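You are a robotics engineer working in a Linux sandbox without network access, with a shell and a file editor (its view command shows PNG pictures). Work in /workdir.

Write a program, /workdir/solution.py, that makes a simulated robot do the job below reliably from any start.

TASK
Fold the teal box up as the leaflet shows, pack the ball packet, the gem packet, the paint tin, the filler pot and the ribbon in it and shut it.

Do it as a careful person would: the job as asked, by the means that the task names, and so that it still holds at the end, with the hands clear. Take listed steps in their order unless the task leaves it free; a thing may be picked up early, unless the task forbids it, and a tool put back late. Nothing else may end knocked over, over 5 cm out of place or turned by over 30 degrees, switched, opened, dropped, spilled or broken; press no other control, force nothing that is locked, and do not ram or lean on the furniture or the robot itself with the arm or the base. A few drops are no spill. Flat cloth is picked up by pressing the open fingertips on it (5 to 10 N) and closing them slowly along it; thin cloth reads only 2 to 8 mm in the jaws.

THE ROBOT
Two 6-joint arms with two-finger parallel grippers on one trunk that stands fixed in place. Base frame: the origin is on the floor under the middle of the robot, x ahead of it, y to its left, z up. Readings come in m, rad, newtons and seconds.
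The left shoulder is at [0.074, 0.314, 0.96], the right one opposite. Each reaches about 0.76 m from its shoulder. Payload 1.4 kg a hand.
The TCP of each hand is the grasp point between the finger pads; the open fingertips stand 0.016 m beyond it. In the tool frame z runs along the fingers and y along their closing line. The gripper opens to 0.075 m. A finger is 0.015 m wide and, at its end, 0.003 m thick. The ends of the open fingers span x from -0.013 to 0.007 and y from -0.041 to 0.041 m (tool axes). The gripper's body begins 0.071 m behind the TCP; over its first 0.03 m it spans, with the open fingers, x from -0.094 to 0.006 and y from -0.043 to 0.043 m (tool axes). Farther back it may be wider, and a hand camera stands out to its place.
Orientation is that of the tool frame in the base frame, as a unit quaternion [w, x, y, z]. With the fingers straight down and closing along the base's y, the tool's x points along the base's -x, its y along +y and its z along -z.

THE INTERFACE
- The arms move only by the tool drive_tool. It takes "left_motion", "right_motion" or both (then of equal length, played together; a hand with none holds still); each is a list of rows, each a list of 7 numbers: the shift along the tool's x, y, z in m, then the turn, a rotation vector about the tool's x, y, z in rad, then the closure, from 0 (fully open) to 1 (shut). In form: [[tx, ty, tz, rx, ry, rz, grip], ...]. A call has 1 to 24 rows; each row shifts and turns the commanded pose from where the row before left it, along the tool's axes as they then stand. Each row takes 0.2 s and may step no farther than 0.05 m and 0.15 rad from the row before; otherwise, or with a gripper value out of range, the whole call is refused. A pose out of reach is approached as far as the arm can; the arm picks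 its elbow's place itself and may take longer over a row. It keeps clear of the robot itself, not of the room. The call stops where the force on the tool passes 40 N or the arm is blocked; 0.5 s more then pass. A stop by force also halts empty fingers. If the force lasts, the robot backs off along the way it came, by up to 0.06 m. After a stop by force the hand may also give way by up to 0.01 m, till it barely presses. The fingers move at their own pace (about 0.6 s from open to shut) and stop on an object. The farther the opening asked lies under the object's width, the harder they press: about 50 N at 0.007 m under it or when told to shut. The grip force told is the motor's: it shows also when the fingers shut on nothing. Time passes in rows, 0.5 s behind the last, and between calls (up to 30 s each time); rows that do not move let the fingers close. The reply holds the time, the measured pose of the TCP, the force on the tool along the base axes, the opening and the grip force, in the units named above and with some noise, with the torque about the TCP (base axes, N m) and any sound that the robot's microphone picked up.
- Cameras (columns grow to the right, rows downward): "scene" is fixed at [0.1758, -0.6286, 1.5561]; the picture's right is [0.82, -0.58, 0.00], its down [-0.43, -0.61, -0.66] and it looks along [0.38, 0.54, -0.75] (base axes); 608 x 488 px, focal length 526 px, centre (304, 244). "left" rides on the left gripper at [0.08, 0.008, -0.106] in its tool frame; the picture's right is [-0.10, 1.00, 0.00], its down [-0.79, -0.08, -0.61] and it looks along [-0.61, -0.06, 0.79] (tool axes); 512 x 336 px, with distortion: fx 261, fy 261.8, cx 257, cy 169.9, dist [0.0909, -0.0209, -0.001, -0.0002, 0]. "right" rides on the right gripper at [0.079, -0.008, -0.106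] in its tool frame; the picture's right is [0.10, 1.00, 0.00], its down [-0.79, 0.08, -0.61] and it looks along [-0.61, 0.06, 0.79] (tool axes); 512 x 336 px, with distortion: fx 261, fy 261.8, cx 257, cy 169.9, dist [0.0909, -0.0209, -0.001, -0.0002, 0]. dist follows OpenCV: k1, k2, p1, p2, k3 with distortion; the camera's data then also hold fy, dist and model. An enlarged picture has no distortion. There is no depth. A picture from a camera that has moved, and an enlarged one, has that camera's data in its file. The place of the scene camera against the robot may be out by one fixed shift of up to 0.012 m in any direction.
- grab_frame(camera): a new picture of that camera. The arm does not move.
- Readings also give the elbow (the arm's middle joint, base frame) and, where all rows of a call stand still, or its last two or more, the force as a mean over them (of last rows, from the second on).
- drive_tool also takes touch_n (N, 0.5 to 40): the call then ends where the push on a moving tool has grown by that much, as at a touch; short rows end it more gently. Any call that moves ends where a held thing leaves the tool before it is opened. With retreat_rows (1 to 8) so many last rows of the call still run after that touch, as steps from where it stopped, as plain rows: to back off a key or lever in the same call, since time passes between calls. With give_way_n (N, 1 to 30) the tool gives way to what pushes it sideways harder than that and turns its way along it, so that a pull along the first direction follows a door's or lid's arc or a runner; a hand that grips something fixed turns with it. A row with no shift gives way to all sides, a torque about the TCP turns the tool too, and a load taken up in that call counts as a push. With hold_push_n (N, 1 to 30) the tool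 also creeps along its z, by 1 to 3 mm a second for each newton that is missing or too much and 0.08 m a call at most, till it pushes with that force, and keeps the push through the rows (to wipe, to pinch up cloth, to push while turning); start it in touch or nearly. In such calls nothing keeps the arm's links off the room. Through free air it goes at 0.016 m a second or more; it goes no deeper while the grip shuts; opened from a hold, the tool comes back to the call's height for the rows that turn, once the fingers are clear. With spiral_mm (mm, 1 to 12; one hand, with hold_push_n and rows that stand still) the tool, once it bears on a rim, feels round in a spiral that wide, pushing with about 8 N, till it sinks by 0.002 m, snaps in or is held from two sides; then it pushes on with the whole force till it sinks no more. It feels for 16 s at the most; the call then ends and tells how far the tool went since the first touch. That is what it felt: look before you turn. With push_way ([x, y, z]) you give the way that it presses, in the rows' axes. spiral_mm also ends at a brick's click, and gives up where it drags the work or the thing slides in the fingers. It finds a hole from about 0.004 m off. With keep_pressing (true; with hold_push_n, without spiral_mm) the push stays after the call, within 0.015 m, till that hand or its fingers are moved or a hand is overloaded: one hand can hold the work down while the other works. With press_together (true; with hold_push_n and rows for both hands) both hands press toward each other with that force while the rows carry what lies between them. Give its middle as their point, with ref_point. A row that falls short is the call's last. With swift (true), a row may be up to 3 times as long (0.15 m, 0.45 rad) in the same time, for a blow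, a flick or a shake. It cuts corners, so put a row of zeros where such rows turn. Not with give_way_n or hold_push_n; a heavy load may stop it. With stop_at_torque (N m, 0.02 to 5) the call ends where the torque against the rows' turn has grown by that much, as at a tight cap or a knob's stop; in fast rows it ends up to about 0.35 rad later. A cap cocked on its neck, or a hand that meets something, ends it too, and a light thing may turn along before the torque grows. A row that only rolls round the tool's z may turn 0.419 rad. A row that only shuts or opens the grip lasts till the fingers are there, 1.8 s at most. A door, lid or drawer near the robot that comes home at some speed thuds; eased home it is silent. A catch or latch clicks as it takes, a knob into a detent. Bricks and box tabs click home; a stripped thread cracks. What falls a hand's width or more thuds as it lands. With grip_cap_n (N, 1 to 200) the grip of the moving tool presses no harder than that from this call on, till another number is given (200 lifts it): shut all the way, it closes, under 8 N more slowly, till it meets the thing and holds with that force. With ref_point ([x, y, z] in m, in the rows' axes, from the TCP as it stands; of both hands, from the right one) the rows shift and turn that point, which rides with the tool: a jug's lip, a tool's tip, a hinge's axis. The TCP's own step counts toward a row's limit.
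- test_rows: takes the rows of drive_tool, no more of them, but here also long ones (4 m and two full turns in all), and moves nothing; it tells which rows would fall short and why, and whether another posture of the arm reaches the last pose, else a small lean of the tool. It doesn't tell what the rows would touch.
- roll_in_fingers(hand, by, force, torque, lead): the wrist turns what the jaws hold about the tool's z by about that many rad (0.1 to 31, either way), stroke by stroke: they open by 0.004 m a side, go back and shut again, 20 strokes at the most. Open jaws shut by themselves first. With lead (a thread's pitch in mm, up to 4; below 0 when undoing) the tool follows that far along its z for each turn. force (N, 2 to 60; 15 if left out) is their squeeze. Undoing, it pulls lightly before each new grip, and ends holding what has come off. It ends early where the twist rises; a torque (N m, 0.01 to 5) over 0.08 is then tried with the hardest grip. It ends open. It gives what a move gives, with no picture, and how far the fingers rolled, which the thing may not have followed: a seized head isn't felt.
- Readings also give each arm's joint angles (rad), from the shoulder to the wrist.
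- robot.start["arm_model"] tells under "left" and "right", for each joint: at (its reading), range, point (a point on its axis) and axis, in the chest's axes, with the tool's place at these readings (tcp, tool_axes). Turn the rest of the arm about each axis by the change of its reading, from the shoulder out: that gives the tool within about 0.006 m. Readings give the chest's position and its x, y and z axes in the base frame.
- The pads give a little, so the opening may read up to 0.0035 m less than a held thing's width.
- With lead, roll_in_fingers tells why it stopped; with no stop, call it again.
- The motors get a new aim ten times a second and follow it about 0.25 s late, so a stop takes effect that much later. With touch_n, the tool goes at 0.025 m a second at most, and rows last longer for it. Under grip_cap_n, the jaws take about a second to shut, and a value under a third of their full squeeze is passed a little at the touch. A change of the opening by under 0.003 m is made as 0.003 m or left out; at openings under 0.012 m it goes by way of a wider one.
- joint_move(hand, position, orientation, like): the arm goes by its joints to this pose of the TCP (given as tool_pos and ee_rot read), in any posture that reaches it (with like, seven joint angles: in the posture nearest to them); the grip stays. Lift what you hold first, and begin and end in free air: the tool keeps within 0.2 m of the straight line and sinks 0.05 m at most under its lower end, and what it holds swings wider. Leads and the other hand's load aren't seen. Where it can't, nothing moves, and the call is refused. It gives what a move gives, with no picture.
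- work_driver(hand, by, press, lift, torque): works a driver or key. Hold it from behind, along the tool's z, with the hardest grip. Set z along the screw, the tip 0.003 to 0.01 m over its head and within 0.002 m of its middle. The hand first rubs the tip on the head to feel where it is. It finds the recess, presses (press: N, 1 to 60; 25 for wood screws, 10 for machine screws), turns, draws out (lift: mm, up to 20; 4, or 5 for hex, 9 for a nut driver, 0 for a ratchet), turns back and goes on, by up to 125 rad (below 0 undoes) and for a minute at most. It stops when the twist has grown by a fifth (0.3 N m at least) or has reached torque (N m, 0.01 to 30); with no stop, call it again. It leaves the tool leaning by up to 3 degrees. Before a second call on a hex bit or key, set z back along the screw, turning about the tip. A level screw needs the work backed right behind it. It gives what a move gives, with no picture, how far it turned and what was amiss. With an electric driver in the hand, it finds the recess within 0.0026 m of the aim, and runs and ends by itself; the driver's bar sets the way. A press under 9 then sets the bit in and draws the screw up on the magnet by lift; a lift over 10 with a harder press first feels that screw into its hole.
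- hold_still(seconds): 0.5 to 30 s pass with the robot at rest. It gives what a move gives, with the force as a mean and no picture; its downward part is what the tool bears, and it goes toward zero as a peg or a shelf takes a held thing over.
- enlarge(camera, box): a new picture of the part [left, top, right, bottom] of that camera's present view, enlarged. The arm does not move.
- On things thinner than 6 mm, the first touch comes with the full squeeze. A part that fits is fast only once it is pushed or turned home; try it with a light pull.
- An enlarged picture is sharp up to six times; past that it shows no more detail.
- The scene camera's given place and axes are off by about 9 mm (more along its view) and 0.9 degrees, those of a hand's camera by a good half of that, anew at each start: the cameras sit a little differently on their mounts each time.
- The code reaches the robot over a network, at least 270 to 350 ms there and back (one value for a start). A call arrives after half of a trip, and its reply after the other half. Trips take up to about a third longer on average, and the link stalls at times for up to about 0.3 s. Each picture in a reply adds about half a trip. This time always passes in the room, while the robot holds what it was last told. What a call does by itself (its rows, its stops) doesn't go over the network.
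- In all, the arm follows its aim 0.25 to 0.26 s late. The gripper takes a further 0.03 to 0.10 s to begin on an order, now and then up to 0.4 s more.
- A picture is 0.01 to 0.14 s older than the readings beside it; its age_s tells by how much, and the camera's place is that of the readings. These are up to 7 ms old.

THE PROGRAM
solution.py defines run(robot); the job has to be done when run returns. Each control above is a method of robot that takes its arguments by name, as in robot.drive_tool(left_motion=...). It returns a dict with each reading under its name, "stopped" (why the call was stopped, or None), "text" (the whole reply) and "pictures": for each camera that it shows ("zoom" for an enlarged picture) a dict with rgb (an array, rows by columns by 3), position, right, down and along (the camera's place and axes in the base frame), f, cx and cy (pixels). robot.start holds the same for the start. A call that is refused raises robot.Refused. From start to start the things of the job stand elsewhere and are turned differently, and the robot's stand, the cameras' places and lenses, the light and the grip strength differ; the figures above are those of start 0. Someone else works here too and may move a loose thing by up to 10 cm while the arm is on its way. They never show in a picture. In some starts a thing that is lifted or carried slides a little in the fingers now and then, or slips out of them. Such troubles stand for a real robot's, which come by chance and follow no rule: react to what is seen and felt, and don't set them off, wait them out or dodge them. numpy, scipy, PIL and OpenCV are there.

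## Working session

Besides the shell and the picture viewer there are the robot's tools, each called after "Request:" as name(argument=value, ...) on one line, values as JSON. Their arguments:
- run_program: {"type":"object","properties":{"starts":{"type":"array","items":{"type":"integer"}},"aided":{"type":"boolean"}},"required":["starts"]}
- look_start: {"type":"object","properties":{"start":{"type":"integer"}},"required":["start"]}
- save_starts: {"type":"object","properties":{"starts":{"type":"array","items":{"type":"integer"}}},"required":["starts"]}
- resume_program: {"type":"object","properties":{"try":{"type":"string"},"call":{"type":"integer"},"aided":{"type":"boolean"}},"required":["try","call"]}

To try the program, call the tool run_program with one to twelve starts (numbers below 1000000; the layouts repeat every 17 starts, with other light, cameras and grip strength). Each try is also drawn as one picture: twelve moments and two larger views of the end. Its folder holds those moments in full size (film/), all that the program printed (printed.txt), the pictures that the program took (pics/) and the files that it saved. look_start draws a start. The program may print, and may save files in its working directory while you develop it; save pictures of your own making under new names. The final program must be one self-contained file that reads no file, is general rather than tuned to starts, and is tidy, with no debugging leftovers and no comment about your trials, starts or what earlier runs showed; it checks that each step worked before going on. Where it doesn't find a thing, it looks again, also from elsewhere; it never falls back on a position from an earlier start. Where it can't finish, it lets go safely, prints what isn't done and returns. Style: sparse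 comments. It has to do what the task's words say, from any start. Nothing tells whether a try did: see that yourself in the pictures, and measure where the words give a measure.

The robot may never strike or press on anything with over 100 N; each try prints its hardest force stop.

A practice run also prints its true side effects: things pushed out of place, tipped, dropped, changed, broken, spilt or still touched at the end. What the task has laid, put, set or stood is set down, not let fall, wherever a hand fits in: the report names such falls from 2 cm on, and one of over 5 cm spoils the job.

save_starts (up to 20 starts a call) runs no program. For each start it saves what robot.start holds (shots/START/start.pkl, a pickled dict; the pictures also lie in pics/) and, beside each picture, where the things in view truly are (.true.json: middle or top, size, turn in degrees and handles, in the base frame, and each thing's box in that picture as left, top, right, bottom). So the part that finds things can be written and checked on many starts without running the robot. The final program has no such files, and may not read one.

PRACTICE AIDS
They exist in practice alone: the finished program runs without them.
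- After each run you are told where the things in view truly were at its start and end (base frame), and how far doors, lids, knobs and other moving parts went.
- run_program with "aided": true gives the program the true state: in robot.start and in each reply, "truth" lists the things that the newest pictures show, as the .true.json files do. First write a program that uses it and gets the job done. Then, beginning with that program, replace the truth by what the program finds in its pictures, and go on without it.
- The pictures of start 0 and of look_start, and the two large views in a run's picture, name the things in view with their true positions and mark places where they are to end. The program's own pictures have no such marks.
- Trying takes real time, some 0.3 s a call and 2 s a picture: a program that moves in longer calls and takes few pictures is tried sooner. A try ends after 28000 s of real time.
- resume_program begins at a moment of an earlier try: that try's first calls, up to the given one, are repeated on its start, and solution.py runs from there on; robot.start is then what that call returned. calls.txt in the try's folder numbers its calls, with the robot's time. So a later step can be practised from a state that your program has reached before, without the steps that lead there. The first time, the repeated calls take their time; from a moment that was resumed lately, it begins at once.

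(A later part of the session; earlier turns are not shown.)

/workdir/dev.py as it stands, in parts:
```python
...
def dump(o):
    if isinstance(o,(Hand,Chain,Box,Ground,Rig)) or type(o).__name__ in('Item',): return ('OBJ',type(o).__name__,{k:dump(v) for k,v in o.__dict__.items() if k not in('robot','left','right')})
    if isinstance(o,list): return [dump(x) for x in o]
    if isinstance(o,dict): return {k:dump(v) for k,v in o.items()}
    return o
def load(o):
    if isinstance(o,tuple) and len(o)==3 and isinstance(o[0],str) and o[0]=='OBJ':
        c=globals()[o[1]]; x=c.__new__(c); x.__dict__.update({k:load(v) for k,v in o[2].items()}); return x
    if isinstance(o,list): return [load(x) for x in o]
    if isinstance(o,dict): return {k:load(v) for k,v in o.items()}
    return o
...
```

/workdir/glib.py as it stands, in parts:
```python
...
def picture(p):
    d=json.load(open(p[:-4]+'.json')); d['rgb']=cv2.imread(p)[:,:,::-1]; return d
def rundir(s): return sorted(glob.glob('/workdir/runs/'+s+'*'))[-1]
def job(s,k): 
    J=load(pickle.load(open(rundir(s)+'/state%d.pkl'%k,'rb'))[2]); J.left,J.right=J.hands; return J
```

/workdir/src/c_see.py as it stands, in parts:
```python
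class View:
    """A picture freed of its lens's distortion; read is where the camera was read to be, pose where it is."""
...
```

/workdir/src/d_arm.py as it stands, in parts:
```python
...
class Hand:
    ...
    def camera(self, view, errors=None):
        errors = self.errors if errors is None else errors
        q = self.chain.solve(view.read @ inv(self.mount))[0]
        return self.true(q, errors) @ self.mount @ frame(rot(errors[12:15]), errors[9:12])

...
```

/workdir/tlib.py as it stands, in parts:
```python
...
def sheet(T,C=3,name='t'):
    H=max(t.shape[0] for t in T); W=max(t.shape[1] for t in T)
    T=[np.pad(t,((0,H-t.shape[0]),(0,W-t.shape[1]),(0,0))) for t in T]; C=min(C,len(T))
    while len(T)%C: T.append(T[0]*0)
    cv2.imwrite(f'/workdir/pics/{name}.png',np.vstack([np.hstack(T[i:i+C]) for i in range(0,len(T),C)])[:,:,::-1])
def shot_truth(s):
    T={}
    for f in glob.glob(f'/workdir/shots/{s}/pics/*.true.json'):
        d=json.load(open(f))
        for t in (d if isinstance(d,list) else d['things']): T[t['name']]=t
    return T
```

```bash
cd /workdir && cat src/b_box.py src/c_see.py; cat mk.py dev.py
```

```text
TABLE = 0.740
CARD = 0.0028


def mirrored(points):
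    return [(-x, y) for x, y in points[::-1]]


def build_panels():
    """name: (parent, hinge point, hinge axis, outline) in the flat blank; x to the far side, y to the front."""
    def whole(half):
        return half + mirrored(half)

    ear = [(84.8, 83.5), (133, 83.5), (133, 122.5), (123.2, 142.3), (84.8, 142.3)]
    wing = [(76.5, -295), (122.7, -276.2), (122.7, -193.5), (114, -176.3), (104.3, -162), (95.4, -152.1),
            (86, -146.3), (76.5, -145)]
    table = {
        "base": (None, (0, 0), X, whole([(81.5, -86.5), (81.5, 86.5)])),
        "front": ("base", (0, 86.5), X, whole([(83, 86.5), (83, 139.7)])),
        "top": ("front", (0, 139.7), X, whole([(78.8, 139.7), (78.5, 146.5)])),
        "inner": ("top", (0, 146.5), X, whole([(78.5, 146.5), (75.5, 196.5)])),
        "back": ("base", (0, -86.5), -X, whole([(81.7, -139.7), (81.7, -86.5)])),
        "lid": ("back", (0, -139.7), -X, whole([(78.2, -302.4), (78.2, -139.7)])),
        "flap": ("lid", (0, -302.4), -X, whole([(60.7, -345.3), (72.5, -302.4)])),
    }
    for side, s in SIDES.items():
        flip = list if s > 0 else mirrored
        table[side] = ("base", (81.5 * s, 0), -s * Y, flip([(81.5, -83.5), (134.8, -83.5), (134.8, 83.5), (81.5, 83.5)]))
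        table[side + " front ear"] = (side, (0, 83.5), X, flip(ear))
        table[side + " back ear"] = (side, (0, -83.5), -X, flip([(x, -y) for x, y in ear[::-1]]))
        table[side + " wing"] = ("lid", (76.5 * s, 0), -s * Y, flip(wing))
        table[side + " tab"] = ("inner", (0, 196.5), X, flip([(27, 196.5), (63, 196.5), (60, 199.5), (30, 199.5)]))
    return {name: (parent, np.r_[hinge, 0] / 1000, axis, np.array(outline) / 1000)
            for name, (parent, hinge, axis, outline) in table.items()}


def lineage(name):
    return [name] + lineage(PANELS[name][0]) if name else []


def walls(outline):
    """Outward normals and offsets of a convex outline's edges."""
    d = np.roll(outline, -1, 0) - outline
    normal = np.c_[d[:, 1], -d[:, 0]] / np.linalg.norm(d, axis=1)[:, None]
    return normal, (normal * outline).sum(1)


def beyond(outline, points):
    normal, offset = walls(outline)
    return (points[..., :2] @ normal.T - offset).max(-1)


def build_rim(step=0.005):
    """Each panel as a slab of planes (flagged where they show teal), and points along the edges of its faces."""
    slabs, rows = [], []
    for i, (name, (parent, _, _, outline)) in enumerate(PANELS.items()):
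        kin = [PANELS[n][3] for n in NAMES if n == parent or PANELS[n][0] == name]
        planes = [(0, 0, 1, CARD / 2, 1), (0, 0, -1, CARD / 2, 1)]
        for a, b, normal, offset in zip(outline, np.roll(outline, -1, 0), *walls(outline)):
            length = np.linalg.norm(b - a)
            count = max(1, int(length / step))
            points = a + np.outer((np.arange(count) + 0.5) / count, b - a)
            joined = np.min([beyond(k, points + 0.001 * normal) for k in kin], 0) < 0
            planes.append((*normal, 0, offset, joined.mean() > 0.6))
            rows += [(i, *p, z, *(b - a) / length, 0) for p in points for z in (CARD / 2, -CARD / 2) if length > 0.008]
        slabs.append(np.array(planes, float))
    rows = np.array(rows)
    return slabs, rows[:, 0].astype(int), rows[:, 1:4], rows[:, 4:7]


SIDES = {"near": -1, "far": 1}
PANELS = build_panels()
NAMES = list(PANELS)
CREASES = [n for n in NAMES[1:] if not n.endswith("tab")]
SWINGS = np.array([[crease in lineage(name) for crease in CREASES] for name in NAMES])
SLABS, RIM_PANEL, RIM_AT, RIM_WAY = build_rim()


def lying(x, y, yaw):
    return frame(rot(Z * yaw), [x, y, TABLE + CARD / 2])


class Box:
    """Where the base lies and how far each crease is folded (degrees)."""

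    def __init__(self, pose, fold=None):
        self.pose = pose
        self.fold = dict.fromkeys(NAMES[1:], 0.0) | (fold or {})
        self.frames = {"base": pose}
        for name in NAMES[1:]:
            parent, hinge, axis, _ = PANELS[name]
            self.frames[name] = self.frames[parent] @ about(hinge, axis * self.fold[name] * RAD)

    @property
    def spot(self):
        return self.pose[0, 3], self.pose[1, 3], np.arctan2(self.pose[1, 0], self.pose[0, 0])

    def folded(self, fold):
        return Box(self.pose, self.fold | fold)

    def moved(self, pose):
        return Box(pose, self.fold)

    def hit(self, eye, rays):
        """How far along each ray the card is met, and whether it shows teal there."""
        depth, teal = np.full(len(rays), np.inf), np.zeros(len(rays), bool)
        for name, planes in zip(NAMES, SLABS):
            back = inv(self.frames[name])
            slope = rays @ (planes[:, :3] @ back[:3, :3]).T + 1e-12
            t = (planes[:, 3] - planes[:, :3] @ apply(back, eye)) / slope
            entries = np.where(slope < 0, t, -np.inf)
            enter = entries.max(1)
            met = (enter < np.where(slope > 0, t, np.inf).min(1)) & (enter > 0) & (enter < depth)
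            depth[met], teal[met] = enter[met], planes[entries[met].argmax(1), 4] > 0
        return depth, teal


class View:
    """A picture freed of its lens's distortion; read is where the camera was read to be, pose where it is."""

    def __init__(self, picture):
        u, _, vt = np.linalg.svd(np.column_stack([picture["right"], picture["down"], picture["along"]]))
        self.read = self.pose = frame(u @ vt, picture["position"])
        self.f = np.array([picture["f"], picture.get("fy", picture["f"])])
        self.centre = np.array([picture["cx"], picture["cy"]]) - 0.5
        K = np.array([[self.f[0], 0, self.centre[0]], [0, self.f[1], self.centre[1]], [0, 0, 1]])
        rgb = np.asarray(picture["rgb"], np.float32)
        self.size = np.array(rgb.shape[1::-1])
        maps = cv2.initUndistortRectifyMap(K, np.array(picture.get("dist", np.zeros(5)), float), None, K,
                                           rgb.shape[1::-1], cv2.CV_32FC1)
        self.valid = cv2.erode(cv2.remap(np.ones(rgb.shape[:2], np.float32), *maps, cv2.INTER_NEAREST),
                               np.ones((5, 5)), borderValue=0)
        self.rgb = cv2.GaussianBlur(cv2.remap(rgb, *maps, cv2.INTER_CUBIC).clip(0, 255), (0, 0), 0.6)
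        self.teal = tealness(self.rgb)

    @property
    def eye(self):
        return self.pose[:3, 3]

    def project(self, points):
        c = apply(inv(self.pose), points)
        return np.where(c[..., 2:] > 0.02, c[..., :2] / np.maximum(c[..., 2:], 0.02) * self.f + self.centre, -1e3)

    def rays(self, uv):
        n = (uv - self.centre) / self.f
        return np.concatenate([n, np.ones_like(n[..., :1])], -1) @ self.pose[:3, :3].T

    def holds(self, uv):
        return sample(self.valid, uv) > 0.99

    def gradient(self, points, normal):
        """How a shift of each point moves its picture along the normal (px per m)."""
        c = apply(inv(self.pose), points)
        n = normal * self.f
        return np.c_[n, -(n * c[:, :2]).sum(1) / c[:, 2]] / c[:, 2:] @ self.pose[:3, :3].T


def sample(image, uv):
    if uv.size == 0:
        return np.zeros(uv.shape[:-1] + image.shape[2:], np.float32)
    grid = uv.astype(np.float32).reshape(len(uv), -1, 2)
    return cv2.remap(image, grid, None, cv2.INTER_LINEAR).reshape(uv.shape[:-1] + image.shape[2:])


def tealness(rgb):
    """About 0.3 or more on the card, near 0 on grey, below 0 on wood."""
    r, g, b = np.moveaxis(rgb, -1, 0)
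    return (np.minimum(g, b + 0.25 * g) - r) / (g + 12)


class Rim:
    """The points of the card's edges where a view should pass from teal to something else."""

    def __init__(self, box, view, panels=NAMES, width=1.0):
        chosen = np.isin(RIM_PANEL, [NAMES.index(n) for n in panels])
        panel = RIM_PANEL[chosen]
        F = np.array(list(box.frames.values()))[panel]
        at = np.einsum("nij,nj->ni", F[:, :3, :3], RIM_AT[chosen]) + F[:, :3, 3]
        uv = view.project(at)
        along = view.project(at + 0.001 * np.einsum("nij,nj->ni", F[:, :3, :3], RIM_WAY[chosen])) - uv
        length = np.linalg.norm(along, axis=1)
        keep = view.holds(uv) & (length > 0.1)
        panel, at, uv = panel[keep], at[keep], uv[keep]
        normal = along[keep, ::-1] * [1, -1] / length[keep, None]
        steps = np.array([-2.5 * width, -0.3, 0.3, 1.8 * width])
        steps = np.r_[steps, -steps[[3, 0]]]
        depth, teal = box.hit(view.eye, view.rays(uv + normal * steps[:, None, None]).reshape(-1, 3))
        depth, teal = depth.reshape(6, -1), teal.reshape(6, -1)
        bare = depth[1:3].min(0) > (at - view.eye) @ view.pose[:3, 2] - 0.005
        falls = teal[0] & teal[1] & ~teal[2] & ~teal[3]
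        rises = teal[5] & teal[2] & ~teal[1] & ~teal[4]
        keep = bare & (falls | rises)
        self.panel, self.at, self.uv = panel[keep], at[keep], uv[keep]
        self.normal = (normal * np.where(falls, 1, -1)[:, None])[keep]

    def score(self, view):
        inner, outer = (sample(view.teal, self.uv + k * self.normal) for k in (-2.5, 1.3))
        return np.where(np.abs(inner) < 0.1, -0.02, np.clip(inner.clip(None, 0.45) - outer, 0, 0.3) - 0.12).sum()

    def offsets(self, view, reach):
        """How far along its normal each point's nearest edge lies; nan where there is none."""
        steps = np.arange(-reach - 3, reach + 3.1, 0.5)
        uv = self.uv[:, None] + self.normal[:, None] * steps[:, None]
        rgb = sample(view.rgb, uv)
        green, teal = rgb[..., 1] - rgb[..., 0], tealness(rgb)
        drop = green[:, 3:-7] - green[:, 7:-3]
        before, peak, after = drop[:, :-2], drop[:, 1:-1], drop[:, 2:]
        inner, outer = teal[:, 2:-10], np.minimum(teal[:, 9:-3], teal[:, 11:-1])
        good = (peak >= before) & (peak > after) & (peak > 3) & (inner > 0.16) & (outer < 0.65 * inner - 0.02)
        good &= view.holds(uv[:, 6:-6])
        place = steps[6:-6] + 0.25 * (before - after) / np.minimum(before - 2 * peak + after, -1e-3)
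        place = np.where(good, place, np.inf)
        best = place[np.arange(len(place)), np.abs(place).argmin(1)]
        return np.where(np.isfinite(best), best, np.nan)


LYING = np.array([0.03, 0.03, 0.002, 0.008, 0.008, 0.2])
LOOSE = np.array([0.05, 0.05, 0.05, 0.2, 0.2, 0.2])


class Fit:
    """The box fitted to the edges in a view; slack tells how many degrees each crease may be off."""

    def __init__(self, box, view, slack=None, play=LYING, reaches=(12, 8, 5, 3, 2, 2), panels=NAMES):
        spread = np.r_[play, [(slack or {}).get(n, 1.0) * RAD for n in CREASES]]
        total = np.zeros(len(spread))
        self.box, self.count, self.share = box, 0, 0.0
        for reach in reaches:
            rim = Rim(box, view, panels)
            off = rim.offsets(view, reach)
            found = np.isfinite(off)
            if found.sum() < 20:
                return
            at, g, off = rim.at[found], view.gradient(rim.at[found], rim.normal[found]), off[found]
            hinges = [(apply(box.frames[n], PANELS[n][1]), box.frames[n][:3, :3] @ PANELS[n][2]) for n in CREASES]
            swing = np.column_stack([np.cross(at - point, g) @ axis for point, axis in hinges])
            J = np.c_[g, np.cross(at - box.pose[:3, 3], g), swing * SWINGS[rim.panel[found]]]
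            scale, step = max(0.5, reach / 4), np.zeros(len(spread))
            for _ in range(5):
                weight = 0.3 / scale ** 2 / (1 + ((off - J @ step) / scale) ** 2) ** 2
                info = J.T @ (J * weight[:, None]) + np.diag(spread ** -2)
                step = np.linalg.solve(info, J.T @ (weight * off) - total / spread ** 2)
            total += step
            pose = frame(rot(step[3:6]) @ box.pose[:3, :3], box.pose[:3, 3] + step[:3])
            box = Box(pose, {n: box.fold[n] + turn / RAD for n, turn in zip(CREASES, step[6:])})
        met = np.zeros(len(found), bool)
        met[found] = np.abs(off - J @ step) < 1.2
        shown = met | (np.abs(sample(view.teal, rim.uv - 2.5 * rim.normal)) > 0.1)
        self.box, self.count, self.share = box, met.sum(), met.sum() / shown.sum()
        self.covariance = np.linalg.inv(info)
        self.doubt = np.sqrt(np.diag(self.covariance))
        self.panel, self.met = rim.panel[shown], met[shown]

    @property
    def good(self):
        return self.count > (40 if self.share > 0.85 else 60) and self.share > 0.6 and self.doubt[:2].max() < 0.003

    def shows(self, crease):
        """Whether the edges of this panel are where the fit has them."""
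        met = self.met[self.panel == NAMES.index("inner" if crease == "top" else crease)]
        return met.sum() >= 6 and met.mean() > 0.5 and self.doubt[6 + CREASES.index(crease)] < 3 * RAD


def swung(box, view, unsure):
    """The box with each of these creases at the angle in its range that suits the view best."""
    for crease, (low, high) in unsure.items():
        later = set(list(unsure)[list(unsure).index(crease) + 1:])
        panels = [n for n in NAMES if crease in lineage(n) and not later & set(lineage(n))]
        boxes = [box.folded({crease: angle}) for angle in np.arange(low, high + 1, 1.5)]
        box = max(boxes, key=lambda b: Rim(b, view, panels).score(view))
    return box


def guesses(box, view, span, turn, count=5):
    """Poses on the table near the box's own at which its outline suits the view."""
    step = max(0.006, span / 14)
    zoom = view.f[0] / np.linalg.norm(view.eye - box.pose[:3, 3])
    rim = Rim(box, view, width=5 * zoom / 500)
    if len(rim.at) < 20:
        return []
    pick = np.linspace(0, len(rim.at) - 1, 120).astype(int)
    at, across = rim.at[pick], view.rays(rim.normal[pick] + view.centre) - view.pose[:3, 2]
    across *= 0.8 * step / np.linalg.norm(across, axis=1)[:, None]
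    teal = cv2.GaussianBlur((view.teal.clip(0.05, 0.3) - 0.05) * view.valid, (0, 0), 0.5 * step * zoom)
    shifts = np.array([(x, y, 0) for x in np.arange(-span, span + 1e-6, step) for y in np.arange(-span, span + 1e-6, step)])
    scored = []
    for yaw in np.arange(-turn, turn + 1e-6, step / 0.2):
        T = about(box.pose[:3, 3], Z * yaw)
        inner, outer = (view.project(apply(T, at + k * across) + shifts[:, None]) for k in (-1, 1))
        score = ((sample(teal, inner) - sample(teal, outer)) * view.holds(outer)).sum(1)
        scored += [(score[i], frame(None, shifts[i]) @ T @ box.pose) for i in np.argsort(-score)[:3]]
    poses = []
    for _, pose in sorted(scored, key=lambda s: -s[0]):
        if all(gap(pose, p)[0] > 2.5 * step or gap(pose, p)[1] > 12 * step for p in poses):
            poses.append(pose)
    return poses[:count]


def find_box(box, view, unsure=None, play=LYING, span=0.13, turn=0.6, reaches=(12, 8, 5, 3, 2, 2)):
    """Fits the box near where it was, else farther off; unsure gives the range of creases that have moved."""
    unsure = unsure or {}
    settled = [n for n in NAMES if not set(lineage(n)) & set(unsure)]
    slack = {n: 2 for n in CREASES if abs(box.fold[n]) > 5} | dict.fromkeys(unsure, 8)

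    def attempt(pose):
        fit = Fit(box.moved(pose), view, slack, play, reaches, settled)
        if not unsure:
            return fit
        found = swung(fit.box if fit.count > 30 else box.moved(pose), view, unsure)
        return Fit(found.moved(lying(*found.spot)), view, slack, play, (6, 4, 3, 2, 2))

    fits = [attempt(box.pose)]
    for reach, swing in ((0.03, 0.15), (span, turn)):
        if fits[0].good and fits[0].share > 0.7:
            break
        fits += [attempt(pose) for pose in guesses(box, view, reach, swing, 3)]
        fits.sort(key=lambda f: -f.count * f.share)
    return fits[0]
#!/usr/bin/env python3
"""mk.py [-r run state] [-u until] [-v level] [extra.py]: dev build; mk.py final: plain build"""
import sys,glob,base64,zlib,pickle,py_compile
a=sys.argv[1:]; s=''.join(open(f).read() for f in sorted(glob.glob('/workdir/src/*.py')))
if a!=['final']:
    s+=open('/workdir/dev.py').read()
    while a:
        k=a.pop(0)
        if k=='-r':
            pre=a.pop(0); st=a.pop(0)
            for run in sorted(glob.glob('/workdir/runs/'+pre+'*')):
                if not glob.glob(run+'/state%s.pkl'%st): continue
                b=open(run+'/state%s.pkl'%st,'rb').read()
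                s+='RESUME.append(%r)\n'%base64.b64encode(zlib.compress(b)).decode(); print('resume',run,'call',pickle.loads(b)[0])
        elif k=='-u': s+='UNTIL=%s\n'%a.pop(0)
        elif k=='-v': s+='VERBOSE=%s\n'%a.pop(0)
        else: s+=open(k).read()
open('/workdir/solution.py','w').write(s); py_compile.compile('/workdir/solution.py',doraise=True)


# ---- dev harness
import pickle, io, contextlib, traceback, base64, zlib, time, sys
np.set_printoptions(suppress=True, linewidth=200, precision=1)
TN={'right side':'near','left side':'far','right front ear':'near front ear','left front ear':'far front ear','right back ear':'near back ear','left back ear':'far back ear','front wall':'front','wall top':'top','inner wall':'inner','back wall':'back','lid':'lid','lid flap':'flap','right lid wing':'near wing','left lid wing':'far wing'}
def short(n): return ''.join(w[0] for w in n.split()) if ' ' in n else n
def dump(o):
    if isinstance(o,(Hand,Chain,Box,Ground,Rig)) or type(o).__name__ in('Item',): return ('OBJ',type(o).__name__,{k:dump(v) for k,v in o.__dict__.items() if k not in('robot','left','right')})
    if isinstance(o,list): return [dump(x) for x in o]
    if isinstance(o,dict): return {k:dump(v) for k,v in o.items()}
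    return o
def load(o):
    if isinstance(o,tuple) and len(o)==3 and isinstance(o[0],str) and o[0]=='OBJ':
        c=globals()[o[1]]; x=c.__new__(c); x.__dict__.update({k:load(v) for k,v in o[2].items()}); return x
    if isinstance(o,list): return [load(x) for x in o]
    if isinstance(o,dict): return {k:load(v) for k,v in o.items()}
    return o
class Spy:
    def __init__(s,robot,n=0): s.r=robot; s.start=robot.start; s.Refused=robot.Refused; s.n=n; s.T={}; s.now={}; s.calls=[]; s.pic=None; s.t=0; s.upd(robot.start)
    def upd(s,r):
        if 'truth' in r: s.now={t['name']:t for t in r['truth']}; s.T.update(s.now)
        s.t=r.get('t',s.t)
    def folds(s): return {TN[k[9:]]:t['now'] for k,t in s.now.items() if k[9:] in TN}
    def __getattr__(s,name):
        def call(**kw):
            assert s.t<LIMIT,'time limit'; s.n+=1; r=getattr(s.r,name)(**kw); s.upd(r)
            if r.get('pictures'): s.pic=r['pictures']
            odd=[l for l in r.get('text','').split('\n') if l.startswith(('stopped','heard')) or 'out of reach' in l]
            if odd: print('  ! #%d'%s.n,' | '.join(odd).replace('; the commanded pose is now the measured one','')[:220])
            s.calls.append((s.n,name,kw,{k:v for k,v in r.items() if k not in('pictures','text')}))
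            return r
        return call
def state(spy,box=None):
    b=spy.T.get('teal box'); out=''
    if b:
        out='T(%.3f %.3f %.0f%s)'%(*b['centre'][:2],b['yaw']%360-180,' tilt%d'%b['tilt'] if b['tilt'] else '')
        if box: out+=' e(%.0f %.0f %.1f z%.1f)'%((box.spot[0]-b['centre'][0])*1e3,(box.spot[1]-b['centre'][1])*1e3,box.spot[2]/RAD-(b['yaw']%360-180),(box.pose[2,3]-TABLE-CARD/2)*1e3)
    F=spy.folds()
    for n in CREASES:
        t=F.get(n); m=box.fold[n] if box else None
        if box is None:
            if t is not None and abs(t)>3: out+=' %s %.0f'%(short(n),t)
        elif (t is not None and abs(t-m)>3) or n in state.watch: out+=' %s %.0f/%s'%(short(n),m,'%.0f'%t if t is not None else '?')
    return out
state.watch=()
LOOKS=[]; _find=find_box
def find_box(box,view,unsure=None,*a,**kw):
    t0=time.process_time(); fit=_find(box,view,unsure,*a,**kw); spy=JOB.robot; state.watch=tuple(unsure or ())
    cam=list(spy.pic)[0]; ok=fit.good and all(fit.shows(c) for c in unsure or ())
    if VERBOSE>1 or not ok or unsure: print(' look #%d %s n%d %.2f%s'%(spy.n,cam[0],fit.count,fit.share,'' if ok else ' BAD' if not fit.good else ' UNSHOWN'),state(spy,fit.box))
    pic=dict(spy.pic[cam]); pic['rgb']=cv2.imencode('.png',np.asarray(pic['rgb'],'u1'))[1]
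    LOOKS.append(dict(n=spy.n,cam=cam,pic=pic,pose=view.pose,box=(box.pose,box.fold),unsure=unsure,a=a,kw=kw,fit=(fit.box.pose,fit.box.fold,fit.count,fit.share,ok),truth=dict(spy.now),T=dict(spy.T)))
    return fit
def say(*a):
    print('  #%d'%JOB.robot.n,*a,state(JOB.robot))
_cal=Hand.calibrate
def cal(self,s,spot,lee):
    r=_cal(self,s,spot,lee)
    if len(s)>4: print(' cal',self.name,len(s),'miss',r[1]*1e3,'dq',self.errors[:6]/RAD,'base',self.errors[6:9]*1e3,'cam',self.errors[9:12]*1e3)
    return r
Hand.calibrate=cal
def traced(cls,*names):
    for n in names:
        def f(self,*a,_f=getattr(cls,n),_n=n,**k):
            r=_f(self,*a,**k); say(_n); return r
        setattr(cls,n,f)
traced(Builder,'lock_tabs','prop')
def rel(spy,name):
    b=spy.T.get('teal box'); t=spy.now.get(name)
    if not b or not t: return ''
    p=rot(-Z*(b['yaw']-180)*RAD)@(np.array(t['centre'])-b['centre'])
    return 'true in box (%.0f %.0f %.0f) yaw %.0f tilt %d'%(*p*1e3,(t['yaw']-b['yaw']+90)%180-90,t['tilt'])
_spot=Packer.spot_item; ITEMLOOKS=[]
def spot_item(self,item,view,near,span):
    ok=_spot(self,item,view,near,span); spy=self.robot; t=spy.now.get(item.name)
    if not ok: print('  #%d no %s (span %.2f)'%(spy.n,item.name,span)) if span<.1 or item.pose is not None else 0
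    elif item.name in self.seats: print('  #%d %s %.2f seat'%(spy.n,item.name,item.score),(self.seats[item.name][:2,3]*1e3).round(),rel(spy,item.name))
    elif span<.1 or t and np.linalg.norm(item.pose[:2,3]-t['centre'][:2])>.03: print('  #%d %s %.2f z%.0f'%(spy.n,item.name,item.score,item.pose[2,3]*1e3-740),((item.pose[:2,3]-t['centre'][:2])*1e3).round() if t else item.pose[:2,3]*1e3)
    return ok
Packer.spot_item=spot_item
_seek=Item.seek
def seek(self,view,box,near,span):
    r=_seek(self,view,box,near,span)
    if span==0.02: print('  #%d in hand'%JOB.robot.n,None if r is None else ((inv(near)@r)[:2,3]*1e3).round(),'%.2f w%.1f %.0fN'%(self.score,JOB.left.opening*1e3,JOB.left.squeeze))
    return r
Item.seek=seek
LIMIT=3000
VERBOSE=1; RESUME=[]; UNTIL=99; HOOK=None
def run(robot):
    global JOB
    with open('out.txt','w') as o, contextlib.redirect_stdout(o):
        try:
            if RESUME:
                C=[pickle.loads(zlib.decompress(base64.b64decode(r))) for r in RESUME]; C=[(n,k,load(d)) for n,k,d in C]
                n,k,JOB=min(C,key=lambda c:sum(np.linalg.norm(h.read[:3,3]-robot.start[h.name+'_tool_pos']) for h in c[2].hands)); JOB.robot=Spy(robot,n); JOB.left,JOB.right=JOB.hands
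            else: k=0; JOB=Job(Spy(robot))
            spy=JOB.robot; steps=JOB.steps()
            if HOOK: HOOK(JOB)
            for i in range(k,min(UNTIL,len(steps))):
                print('==',i,steps[i][0],'#%d t=%.0f'%(spy.n,spy.t)); ok=JOB.attempt(*steps[i])
                if i==0: print('edge',JOB.ground.edge,np.round(JOB.flat_spot(),3).tolist(),np.round(JOB.tray_spot(),3).tolist())
                if not ok: print('GAVE UP'); break
                pickle.dump((spy.n,i+1,dump(JOB)),open('state%d.pkl'%(i+1),'wb'))
            else:
                if UNTIL>len(steps): JOB.withdraw()
            print('== end #%d t=%.0f'%(spy.n,spy.t),state(spy))
        except Exception: traceback.print_exc(file=o)
        pickle.dump(LOOKS,open('looks.pkl','wb')); pickle.dump(JOB.robot.calls,open('calls.pkl','wb'))
```

```bash
cd /workdir && cat src/a_kin.py | head -160; cat glib.py lk.py o.py sub.py; ls runs | tail -12
```

```text
import itertools
import re

import cv2
import numpy as np
from scipy.optimize import least_squares
from scipy.spatial.transform import Rotation

X, Y, Z = np.eye(3)
RAD = np.pi / 180


def unit(v):
    v = np.asarray(v, float)
    return v / np.linalg.norm(v)


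def rot(v):
    return cv2.Rodrigues(np.asarray(v, float))[0]


def rotvec(R):
    return Rotation.from_matrix(R).as_rotvec()


def frame(R=None, p=(0, 0, 0)):
    T = np.eye(4)
    if R is not None:
        T[:3, :3] = R
    T[:3, 3] = p
    return T


def inv(T):
    return frame(T[:3, :3].T, -T[:3, :3].T @ T[:3, 3])


def apply(T, p):
    return np.asarray(p, float) @ T[:3, :3].T + T[:3, 3]


def about(point, v):
    R = rot(v)
    return frame(R, point - R @ point)


def blend(A, B, s):
    R = A[:3, :3] @ rot(s * rotvec(A[:3, :3].T @ B[:3, :3]))
    return frame(R, (1 - s) * A[:3, 3] + s * B[:3, 3])


def gap(A, B):
    return np.linalg.norm(A[:3, 3] - B[:3, 3]), np.linalg.norm(rotvec(A[:3, :3].T @ B[:3, :3]))


def aim(z, x):
    """Tool axes with the fingers along z and the camera side as near x as may be."""
    z = unit(z)
    x = unit(x - z * (z @ x))
    return np.column_stack([x, np.cross(z, x), z])


def heading(a):
    return np.array([np.cos(a), np.sin(a), 0.0])


def read_pose(reply, hand):
    w, x, y, z = reply[hand + "_ee_rot"]
    return frame(Rotation.from_quat([x, y, z, w]).as_matrix(), reply[hand + "_tool_pos"])


class Chain:
    """The six joints of one arm."""

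    USED = [0, 1, 3, 4, 5, 6]
    MASSES = np.array([0, 1.4, 1.0, 0.47, 0.4, 0.7])

    def __init__(self, start, hand):
        model = start["arm_model"][hand]
        chest = np.array(start["chest position"])
        self.at = np.array(model["at"])[self.USED]
        self.range = np.array(model["range"])[self.USED]
        self.point = np.array(model["point"])[self.USED] + chest
        self.axis = np.array([unit(a) for a in np.array(model["axis"])[self.USED]])
        axes = np.array(model["tool_axes"])
        self.tool = frame(aim(axes[2], axes[0]), np.array(model["tcp"]) + chest)
        p, a = self.point, self.axis
        wrist = p[5] + a[5] * ((p[4] - p[5]) @ a[5])
        self.wrist = apply(inv(self.tool), wrist)
        self.offset = np.linalg.norm((p[1] - p[0])[:2])
        self.links = [np.linalg.norm(v) for v in (p[2] - p[1], p[3] - p[2], wrist - p[3])]
        self.centres = [p[0], (p[1] + p[2]) / 2, (p[2] + p[3]) / 2, (p[3] + wrist) / 2, wrist,
                        apply(self.tool, [-0.04, 0, -0.09])]
        self.sign = np.array([a[0, 2], 1, 1, 1, -a[4] @ np.cross(a[1], unit(p[3] - wrist)),
                              a[5] @ self.tool[:3, 2]]).round()
        self.zero = np.zeros(6)
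        self.zero = self.at - self.solve(self.tool)[0]
        self.range[2, 0] = self.zero[2] + 0.25

    def frames(self, q):
        T, out = np.eye(4), []
        for point, axis, turn in zip(self.point, self.axis, q - self.at):
            T = T @ about(point, axis * turn)
            out.append(T)
        return out

    def forward(self, q):
        return self.frames(q)[-1] @ self.tool

    def axes(self, frames):
        return (np.array([apply(T, p) for T, p in zip(frames, self.point)]),
                np.array([T[:3, :3] @ a for T, a in zip(frames, self.axis)]))

    def torques(self, q, point, force):
        """What the joints have to give for a force at a point of the tool."""
        frames = self.frames(q)
        points, axes = self.axes(frames)
        return (axes * np.cross(apply(frames[-1] @ self.tool, point) - points, force)).sum(1)

    def weights(self, q):
        """What the joints have to give to carry the arm."""
        frames = self.frames(q)
        points, axes = self.axes(frames)
        centres = np.array([apply(T, c) for T, c in zip(frames, self.centres)])
        beyond = np.triu(np.ones((6, 6))) * self.MASSES
        return (axes * np.cross(beyond @ centres - beyond.sum(1)[:, None] * points, 9.81 * Z)).sum(1)

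    def solve(self, T):
        """Joint angles, and where the elbow, the knuckle and the wrist then are."""
        wrist = apply(T, self.wrist)
        d = wrist - self.point[0]
        swing = np.arctan2(d[1], d[0])
        radial = heading(swing)
        normal = np.cross(Z, radial)
        z = T[:3, 2]
        u = unit(z - normal * (z @ normal))
        l1, l2, l3 = self.links
        shoulder = np.r_[self.point[0, :2], self.point[1, 2]] + self.offset * radial
        knuckle = wrist - l3 * u
        r, h = (knuckle - shoulder) @ radial, (knuckle - shoulder)[2]
        c = (r * r + h * h - l1 * l1 - l2 * l2) / (2 * l1 * l2)
        bend = np.arccos(np.clip(c, -1, 1))
        rise = np.arctan2(h, r) + np.arctan2(l2 * np.sin(bend), l1 + l2 * np.cos(bend))
        pitch = rise - bend + np.pi / 2 - np.arctan2(u @ radial, -u[2])
        back = np.cross(normal, u)
        roll = np.arctan2(np.cross(back, T[:3, 0]) @ z, back @ T[:3, 0])
        q = self.zero + self.sign * [swing, -rise, bend, pitch, -np.arcsin(z @ normal), roll]
        elbow = shoulder + l1 * (np.cos(rise) * radial + np.sin(rise) * Z)
        return q, (elbow, knuckle, wrist)
exec(open('/workdir/lk.py').read().split("if __"+"name__")[0])
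src=open('/workdir/dev.py').read(); exec(src[src.index('def load'):src.index('class Spy')])
def picture(p):
    d=json.load(open(p[:-4]+'.json')); d['rgb']=cv2.imread(p)[:,:,::-1]; return d
def rundir(s): return sorted(glob.glob('/workdir/runs/'+s+'*'))[-1]
def job(s,k): 
    J=load(pickle.load(open(rundir(s)+'/state%d.pkl'%k,'rb'))[2]); J.left,J.right=J.hands; return J
"""lk.py run n1,n2,.. [k] [cols] : overlays of logged looks (refit with current code if env R=1)"""
import sys,os
exec(open('/workdir/tlib.py').read())
def looks(tag):
    return pickle.load(open(sorted(glob.glob('/workdir/runs/'+tag+'*'))[-1]+'/looks.pkl','rb'))
def mkview(l):
    p=dict(l['pic']); p['rgb']=cv2.imdecode(p['rgb'],1); v=View(p); v.pose=l['pose']; return v
if __name__=='__main__':
    L=looks(sys.argv[1]); ns=list(map(int,sys.argv[2].split(','))); k=float(sys.argv[3]) if len(sys.argv)>3 else 1.5; T=[]
    for l in L:
        if l['n'] in ns:
            v=mkview(l); b=Box(*l['fit'][:2])
            if os.environ.get('R'):
                f=find_box(Box(*l['box']),v,l['unsure'],*l['a'],**l['kw']); b=f.box; print(l['n'],f.count,round(f.share,2),f.good,{c:(round(b.fold[c]),f.shows(c)) for c in l['unsure'] or ()})
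            im=overlay(v,None if os.environ.get('N') else b,k); cv2.putText(im,str(l['n']),(20,30),0,.8,(255,255,255),2); T.append(im)
    sheet(T,int(sys.argv[4]) if len(sys.argv)>4 else 2)
import sys,glob,re
"""o.py RUN [from step] : compact log"""
for run in sorted(glob.glob('/workdir/runs/'+sys.argv[1]+'*')):
    k=int(sys.argv[2]) if len(sys.argv)>2 else 0; on=k==0; left=0; print('####',run[14:])
    for l in open(run+'/out.txt'):
        l=l.rstrip(); m=re.match(r'== (\d+)',l)
        if m: on=int(m[1])>=k
        if not on or l.startswith(' cal'): continue
        if 'left the tool' in l: left+=1; continue
        l=re.sub(r' \(the readings are.*|; the commanded.*|approached as far as the arm can','',l).replace('stopped in ','').replace('the force on the tool passed its limit','FORCE')
        l=re.sub(r'T\(\S+ \S+ \S+\) (?=e)','',l).replace(' look ',' ')
        print(l[:170]+(' ~%d'%left if left else '')); left=0
def sub(f,a,b):
    f='/workdir/'+(f if '.' in f else [x for x in __import__('glob').glob('src/'+f+'_*',root_dir='/workdir')][0])
    s=open(f).read(); assert s.count(a)>=1,(f,a); open(f,'w').write(s.replace(a,b))
069_start14
069_start15
069_start2
069_start7
069_start9
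070_start0
070_start11
070_start14
070_start2
070_start4
070_start7
070_start9
```

```bash
cd /workdir && python3 o.py 070_start2 9 | cut -c1-200 | head -60; python3 o.py 070_start9 9 | cut -c1-200 | head -40
```

```text
#### 070_start2
== 9 packing #786 t=1748
Trouble with packing: the paint tin isn't to be seen
  #824 no filler pot (span 0.15)
  #824 no ribbon (span 0.15)
Trouble with packing: the paint tin isn't to be seen
  #858 no filler pot (span 0.15)
  #858 no ribbon (span 0.15)
Trouble with packing: the paint tin isn't to be seen
  #892 no filler pot (span 0.15)
  #892 no ribbon (span 0.15)
Trouble with packing: the paint tin isn't to be seen
GAVE UP
== end #923 t=2104 T(0.402 -0.070 -1) flap 64 nbe 87 nw 92 fbe 87 fw 85
#### 070_start9
== 9 packing #668 t=1421
Trouble with packing: the gem packet isn't to be seen
  #704 no ball packet (span 0.15)
  #706 no ball packet (span 0.15)
  #708 no ball packet (span 0.15)
Trouble with packing: the gem packet isn't to be seen
  #736 no ball packet (span 0.15)
  #738 no ball packet (span 0.15)
  #740 no ball packet (span 0.15)
  #742 no ball packet (span 0.15)
  #744 no ball packet (span 0.15)
  #746 no ball packet (span 0.15)
  #748 no ball packet (span 0.15)
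  #750 no ball packet (span 0.28)
  #752 no ball packet (span 0.28)
  #754 no ball packet (span 0.28)
  #756 no ball packet (span 0.28)
  #758 no ball packet (span 0.28)
  #760 no ball packet (span 0.28)
  #762 no ball packet (span 0.28)
Trouble with packing: the ball packet isn't to be seen
  #768 no ball packet (span 0.15)
  #770 no ball packet (span 0.15)
  #772 no ball packet (span 0.15)
  #774 no ball packet (span 0.15)
  #776 no ball packet (span 0.15)
  #778 no ball packet (span 0.15)
  #780 no ball packet (span 0.15)
  #782 no ball packet (span 0.28)
  #784 no ball packet (span 0.28)
  #786 no ball packet (span 0.28)
  #788 no ball packet (span 0.28)
  #790 no ball packet (span 0.28)
  #792 no ball packet (span 0.28)
  #794 no ball packet (span 0.28)
Trouble with packing: the ball packet isn't to be seen
GAVE UP
== end #797 t=1766 T(0.387 -0.019 2) flap 64 nbe 87 nw 93 fw 91
```

```bash
cd /workdir && cat tlib.py | head -50; ls runs/070_start2/pics | sed -n '1,3p;$p'; ls runs/070_start2/pics | grep -c png; ls runs/070_start2/; grep -n "grab_frame" runs/070_start2/calls.txt | sed -n '/^\(78[0-9]\|79[0-9]\|8[01][0-9]\)/p' | head; cat /tmp/t1.py
```

```text
import pickle,sys,glob,time,json
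for f in sorted(glob.glob('/workdir/src/*.py')): exec(open(f).read())
np.set_printoptions(suppress=True,linewidth=200,precision=1)
def overlay(view,box,k=2,gamma=.7):
    im=cv2.resize((255*(view.rgb/255)**gamma).astype('u1'),None,fx=k,fy=k,interpolation=cv2.INTER_CUBIC)
    if box is not None:
        r=Rim(box,view); off=r.offsets(view,2)
        for p,o in zip(r.uv,off): cv2.circle(im,tuple(((p+.5)*k).astype(int)),1,(255,255,0) if abs(o)<1.2 else (255,0,0),-1)
    return im
def sheet(T,C=3,name='t'):
    H=max(t.shape[0] for t in T); W=max(t.shape[1] for t in T)
    T=[np.pad(t,((0,H-t.shape[0]),(0,W-t.shape[1]),(0,0))) for t in T]; C=min(C,len(T))
    while len(T)%C: T.append(T[0]*0)
    cv2.imwrite(f'/workdir/pics/{name}.png',np.vstack([np.hstack(T[i:i+C]) for i in range(0,len(T),C)])[:,:,::-1])
def shot_truth(s):
    T={}
    for f in glob.glob(f'/workdir/shots/{s}/pics/*.true.json'):
        d=json.load(open(f))
        for t in (d if isinstance(d,list) else d['things']): T[t['name']]=t
    return T
000_left.json
000_left.png
000_right.json
986_left.png
189
calls.pkl
calls.txt
film
film.png
looks.pkl
out.txt
pics
printed.txt
solution.py
state1.pkl
state2.pkl
state3.pkl
state4.pkl
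state5.pkl
state6.pkl
state7.pkl
state8.pkl
state9.pkl
784:784 1744.5 s grab_frame
790:790 1758.2 s grab_frame
792:792 1763.8 s grab_frame
794:794 1769.2 s grab_frame
796:796 1773.2 s grab_frame
798:798 1778.3 s grab_frame
800:800 1784.2 s grab_frame
802:802 1788.2 s grab_frame
805:805 1796.2 s grab_frame
807:807 1800.4 s grab_frame
exec(open('/workdir/glib.py').read())
class R: pass
r=R(); r.start=pickle.load(open('shots/7/start.pkl','rb')); P=Packer(r)
for run in ('068_start3','068_start5','068_start7','068_start12'):
    s=int(run.split('start')[1]); J=job(run,3); tr=shot_truth(s); P.box=Box(lying(.4,-.6,0))
    for f in sorted(glob.glob(rundir(run)+'/pics/*.png'))[:70]:
        cam=f.split('_')[-1][:-4]
        if cam=='scene': continue
        v=View(picture(f)); v.pose=getattr(J,cam).camera(v); out=[]
        if not any(v.holds(v.project(np.array([tr[i.name]['centre']])))[0] and np.linalg.norm(v.eye-tr[i.name]['centre'])<.42 for i in P.items): continue
        t0=time.time()
        for it in P.items:
            c=np.array(tr[it.name]['centre']); it.pose=None
            if P.spot_item(it,v,(.48,.15),.28):
                out.append('%s %s %.2f z%.0f %s'%(it.name[:3],((it.pose[:2,3]-c[:2])*1e3).round().astype(int),it.score,it.pose[2,3]*1e3-740,'' if it.radius else int((np.arctan2(it.pose[1,0],it.pose[0,0])/RAD-tr[it.name]['yaw']+90)%180-90)))
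        if out: print(s,f[-13:-4],'%.1fs'%(time.time()-t0),' | '.join(out))
```

```bash
cd /workdir && cat > /tmp/v.py <<'E'
exec(open('/workdir/glib.py').read())
T=[]
for run in ('070_start2','070_start9'):
    fs=sorted(glob.glob(rundir(run)+'/pics/*left.png'),key=lambda f:int(f.split('/')[-1].split('_')[0]))[-14:]
    for f in fs[:3]+fs[3:4]+fs[7:8]+fs[10:11]:
        im=cv2.imread(f)[:,:,::-1].copy(); cv2.putText(im,f[-12:-9],(10,20),0,.6,(255,255,0),2); T.append(im)
sheet(T,3)
E
python3 /tmp/v.py
```

```text
(no output)
```

View /workdir/pics/t.png

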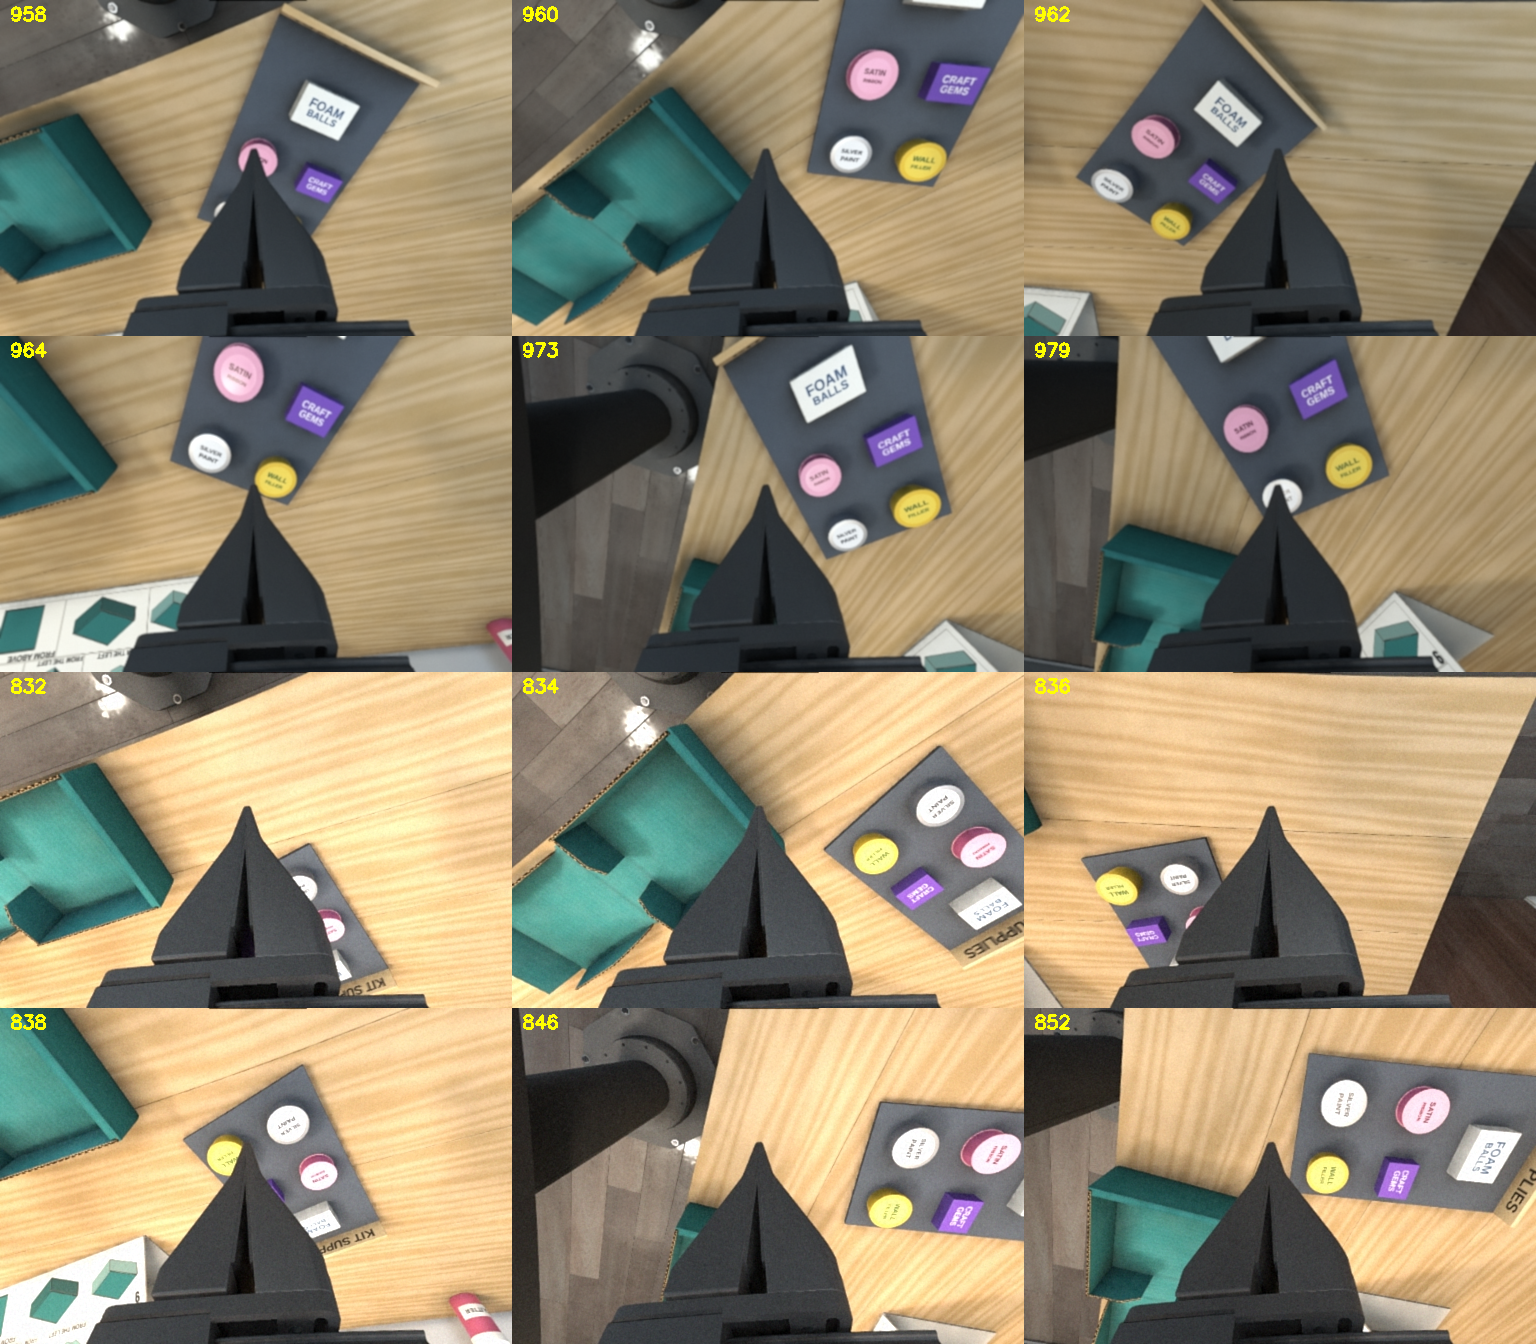

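```bash
cd /workdir && cat > /tmp/s.py <<'E'
exec(open('/workdir/glib.py').read())
names=["ball packet","gem packet","paint tin","filler pot","ribbon"]
for s in range(17):
    T=shot_truth(s)
    print(s,' | '.join('%s z%.0f'%((np.array(T[n]['size'])*1e3).round().astype(int),T[n]['centre'][2]*1e3-740) if n in T else '-' for n in names),(np.array(T['teal box']['size'])*1e3).round())
print(shot_truth(2)['paint tin'])
E
python3 /tmp/s.py
```

```text
0 [58 40 21] z18 | [46 34 18] z17 | [45 45 21] z18 | [48 48 21] z18 | [44 44 18] z17 [163. 173.   3.]
1 [58 40 21] z18 | [46 34 18] z17 | [45 45 21] z18 | [48 48 21] z18 | [44 44 18] z17 [163. 173.   3.]
2 [58 40 21] z18 | [46 34 18] z17 | [45 45 21] z18 | [48 48 21] z18 | [44 44 18] z17 [163. 173.   3.]
3 [58 40 21] z18 | [46 34 18] z17 | [45 45 21] z18 | [48 48 21] z18 | [44 44 18] z17 [163. 173.   3.]
4 [58 40 21] z18 | [46 34 18] z17 | [45 45 21] z18 | [48 48 21] z18 | [44 44 18] z17 [163. 173.   3.]
5 [58 40 21] z18 | [46 34 18] z17 | [45 45 21] z18 | [48 48 21] z18 | [44 44 18] z17 [163. 173.   3.]
6 [58 40 21] z18 | [46 34 18] z17 | [45 45 21] z18 | [48 48 21] z18 | [44 44 18] z17 [163. 173.   3.]
7 [58 40 21] z18 | [46 34 18] z17 | [45 45 21] z18 | [48 48 21] z18 | [44 44 18] z17 [163. 173.   3.]
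8 [58 40 21] z18 | [46 34 18] z17 | [45 45 21] z18 | [48 48 21] z18 | [44 44 18] z17 [163. 173.   3.]
9 [58 40 21] z18 | [46 34 18] z17 | [45 45 21] z18 | [48 48 21] z18 | [44 44 18] z17 [163. 173.   3.]
10 [58 40 21] z18 | [46 34 18] z17 | [45 45 21] z18 | [48 48 21] z18 | [44 44 18] z17 [163. 173.   3.]
11 [58 40 21] z18 | [46 34 18] z17 | [45 45 21] z18 | [48 48 21] z18 | [44 44 18] z17 [163. 173.   3.]
12 [58 40 21] z18 | [46 34 18] z17 | [45 45 21] z18 | [48 48 21] z18 | [44 44 18] z17 [163. 173.   3.]
13 [58 40 21] z18 | [46 34 18] z17 | [45 45 21] z18 | [48 48 21] z18 | [44 44 18] z17 [163. 173.   3.]
14 [58 40 21] z18 | [46 34 18] z17 | [45 45 21] z18 | [48 48 21] z18 | [44 44 18] z17 [163. 173.   3.]
15 [58 40 21] z18 | [46 34 18] z17 | [45 45 21] z18 | [48 48 21] z18 | [44 44 18] z17 [163. 173.   3.]
16 [58 40 21] z18 | [46 34 18] z17 | [45 45 21] z18 | [48 48 21] z18 | [44 44 18] z17 [163. 173.   3.]
{'name': 'paint tin', 'centre': [0.493, 0.138, 0.758], 'size': [0.045, 0.045, 0.021], 'yaw': 47.0, 'tilt': 0, 'foot_top_z': [0.748, 0.769], 'box': [194, 171, 224, 202]}
```

```bash
cd /workdir && cat > /tmp/mkset.py <<'E'
exec(open('/workdir/glib.py').read())
names=["ball packet","gem packet","paint tin","filler pot","ribbon"]
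S=[]
for run in sorted(glob.glob('/workdir/runs/06[89]*'))+sorted(glob.glob('/workdir/runs/070*')):
    ks=[int(f.split('state')[-1][:-4]) for f in glob.glob(run+'/state*.pkl')]
    if not ks or max(ks)<3: continue
    J=job(run.split('/')[-1],max(ks)); C=pickle.load(open(run+'/calls.pkl','rb'))
    G=[c for c in C if c[1]=='grab_frame' and c[2]['camera']=='left']
    fs=sorted(glob.glob(run+'/pics/*left.png'),key=lambda f:int(f.split('/')[-1].split('_')[0]))[1:]
    n9=pickle.load(open(run+'/state9.pkl','rb'))[0] if 9 in ks else 1e9
    if len(fs)!=len(G): print(run,len(fs),len(G)); continue
    k=0
    for f,c in zip(fs,G):
        tr={t['name']:t for t in c[3].get('truth',[])}
        if not any(n in tr for n in names): continue
        if run.endswith(('070_start2','070_start9')) and c[0]>n9+36: continue
        v=View(picture(f)); pose=J.left.camera(v)
        S.append(dict(f=f,pose=pose,tr=tr,n=c[0],pack=c[0]>n9,box=(J.box.pose,J.box.fold) if c[0]>n9 else None,w=c[3]['left_gripper_width'])); k+=1
    print(run,k)
pickle.dump(S,open('/tmp/itemset.pkl','wb')); print(len(S)); 
T=shot_truth(9); print([ (n,t['centre'],t['size']) for n,t in T.items() if 'teal' not in n])
E
python3 /tmp/mkset.py
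```

```text
Traceback (most recent call last):
  File "/tmp/mkset.py", line 18, in <module>
    S.append(dict(f=f,pose=pose,tr=tr,n=c[0],pack=c[0]>n9,box=(J.box.pose,J.box.fold) if c[0]>n9 else None,w=c[3]['left_gripper_width'])); k+=1
                                                                                                             ~~~~^^^^^^^^^^^^^^^^^^^^^^
KeyError: 'left_gripper_width'
```

```bash
cd /workdir && sed -i "s/,w=c\[3\]\['left_gripper_width'\]//" /tmp/mkset.py && python3 /tmp/mkset.py
```

```text
/workdir/runs/068_start12 13
/workdir/runs/068_start3 10
/workdir/runs/068_start5 13
/workdir/runs/068_start7 14
/workdir/runs/069_start0 16
/workdir/runs/069_start1 12
/workdir/runs/069_start11 8
/workdir/runs/069_start14 15
/workdir/runs/069_start15 16
/workdir/runs/069_start2 12
/workdir/runs/069_start7 16
/workdir/runs/069_start9 16
/workdir/runs/070_start0 12
/workdir/runs/070_start14 11
/workdir/runs/070_start2 27
/workdir/runs/070_start4 69
/workdir/runs/070_start7 62
/workdir/runs/070_start9 28
370
[('ball packet', [0.686, 0.229, 0.758], [0.058, 0.04, 0.021]), ('gem packet', [0.617, 0.171, 0.757], [0.046, 0.034, 0.018]), ('paint tin', [0.518, 0.23, 0.758], [0.045, 0.045, 0.021]), ('filler pot', [0.537, 0.152, 0.758], [0.048, 0.048, 0.021]), ('ribbon', [0.599, 0.249, 0.757], [0.044, 0.044, 0.018])]
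```

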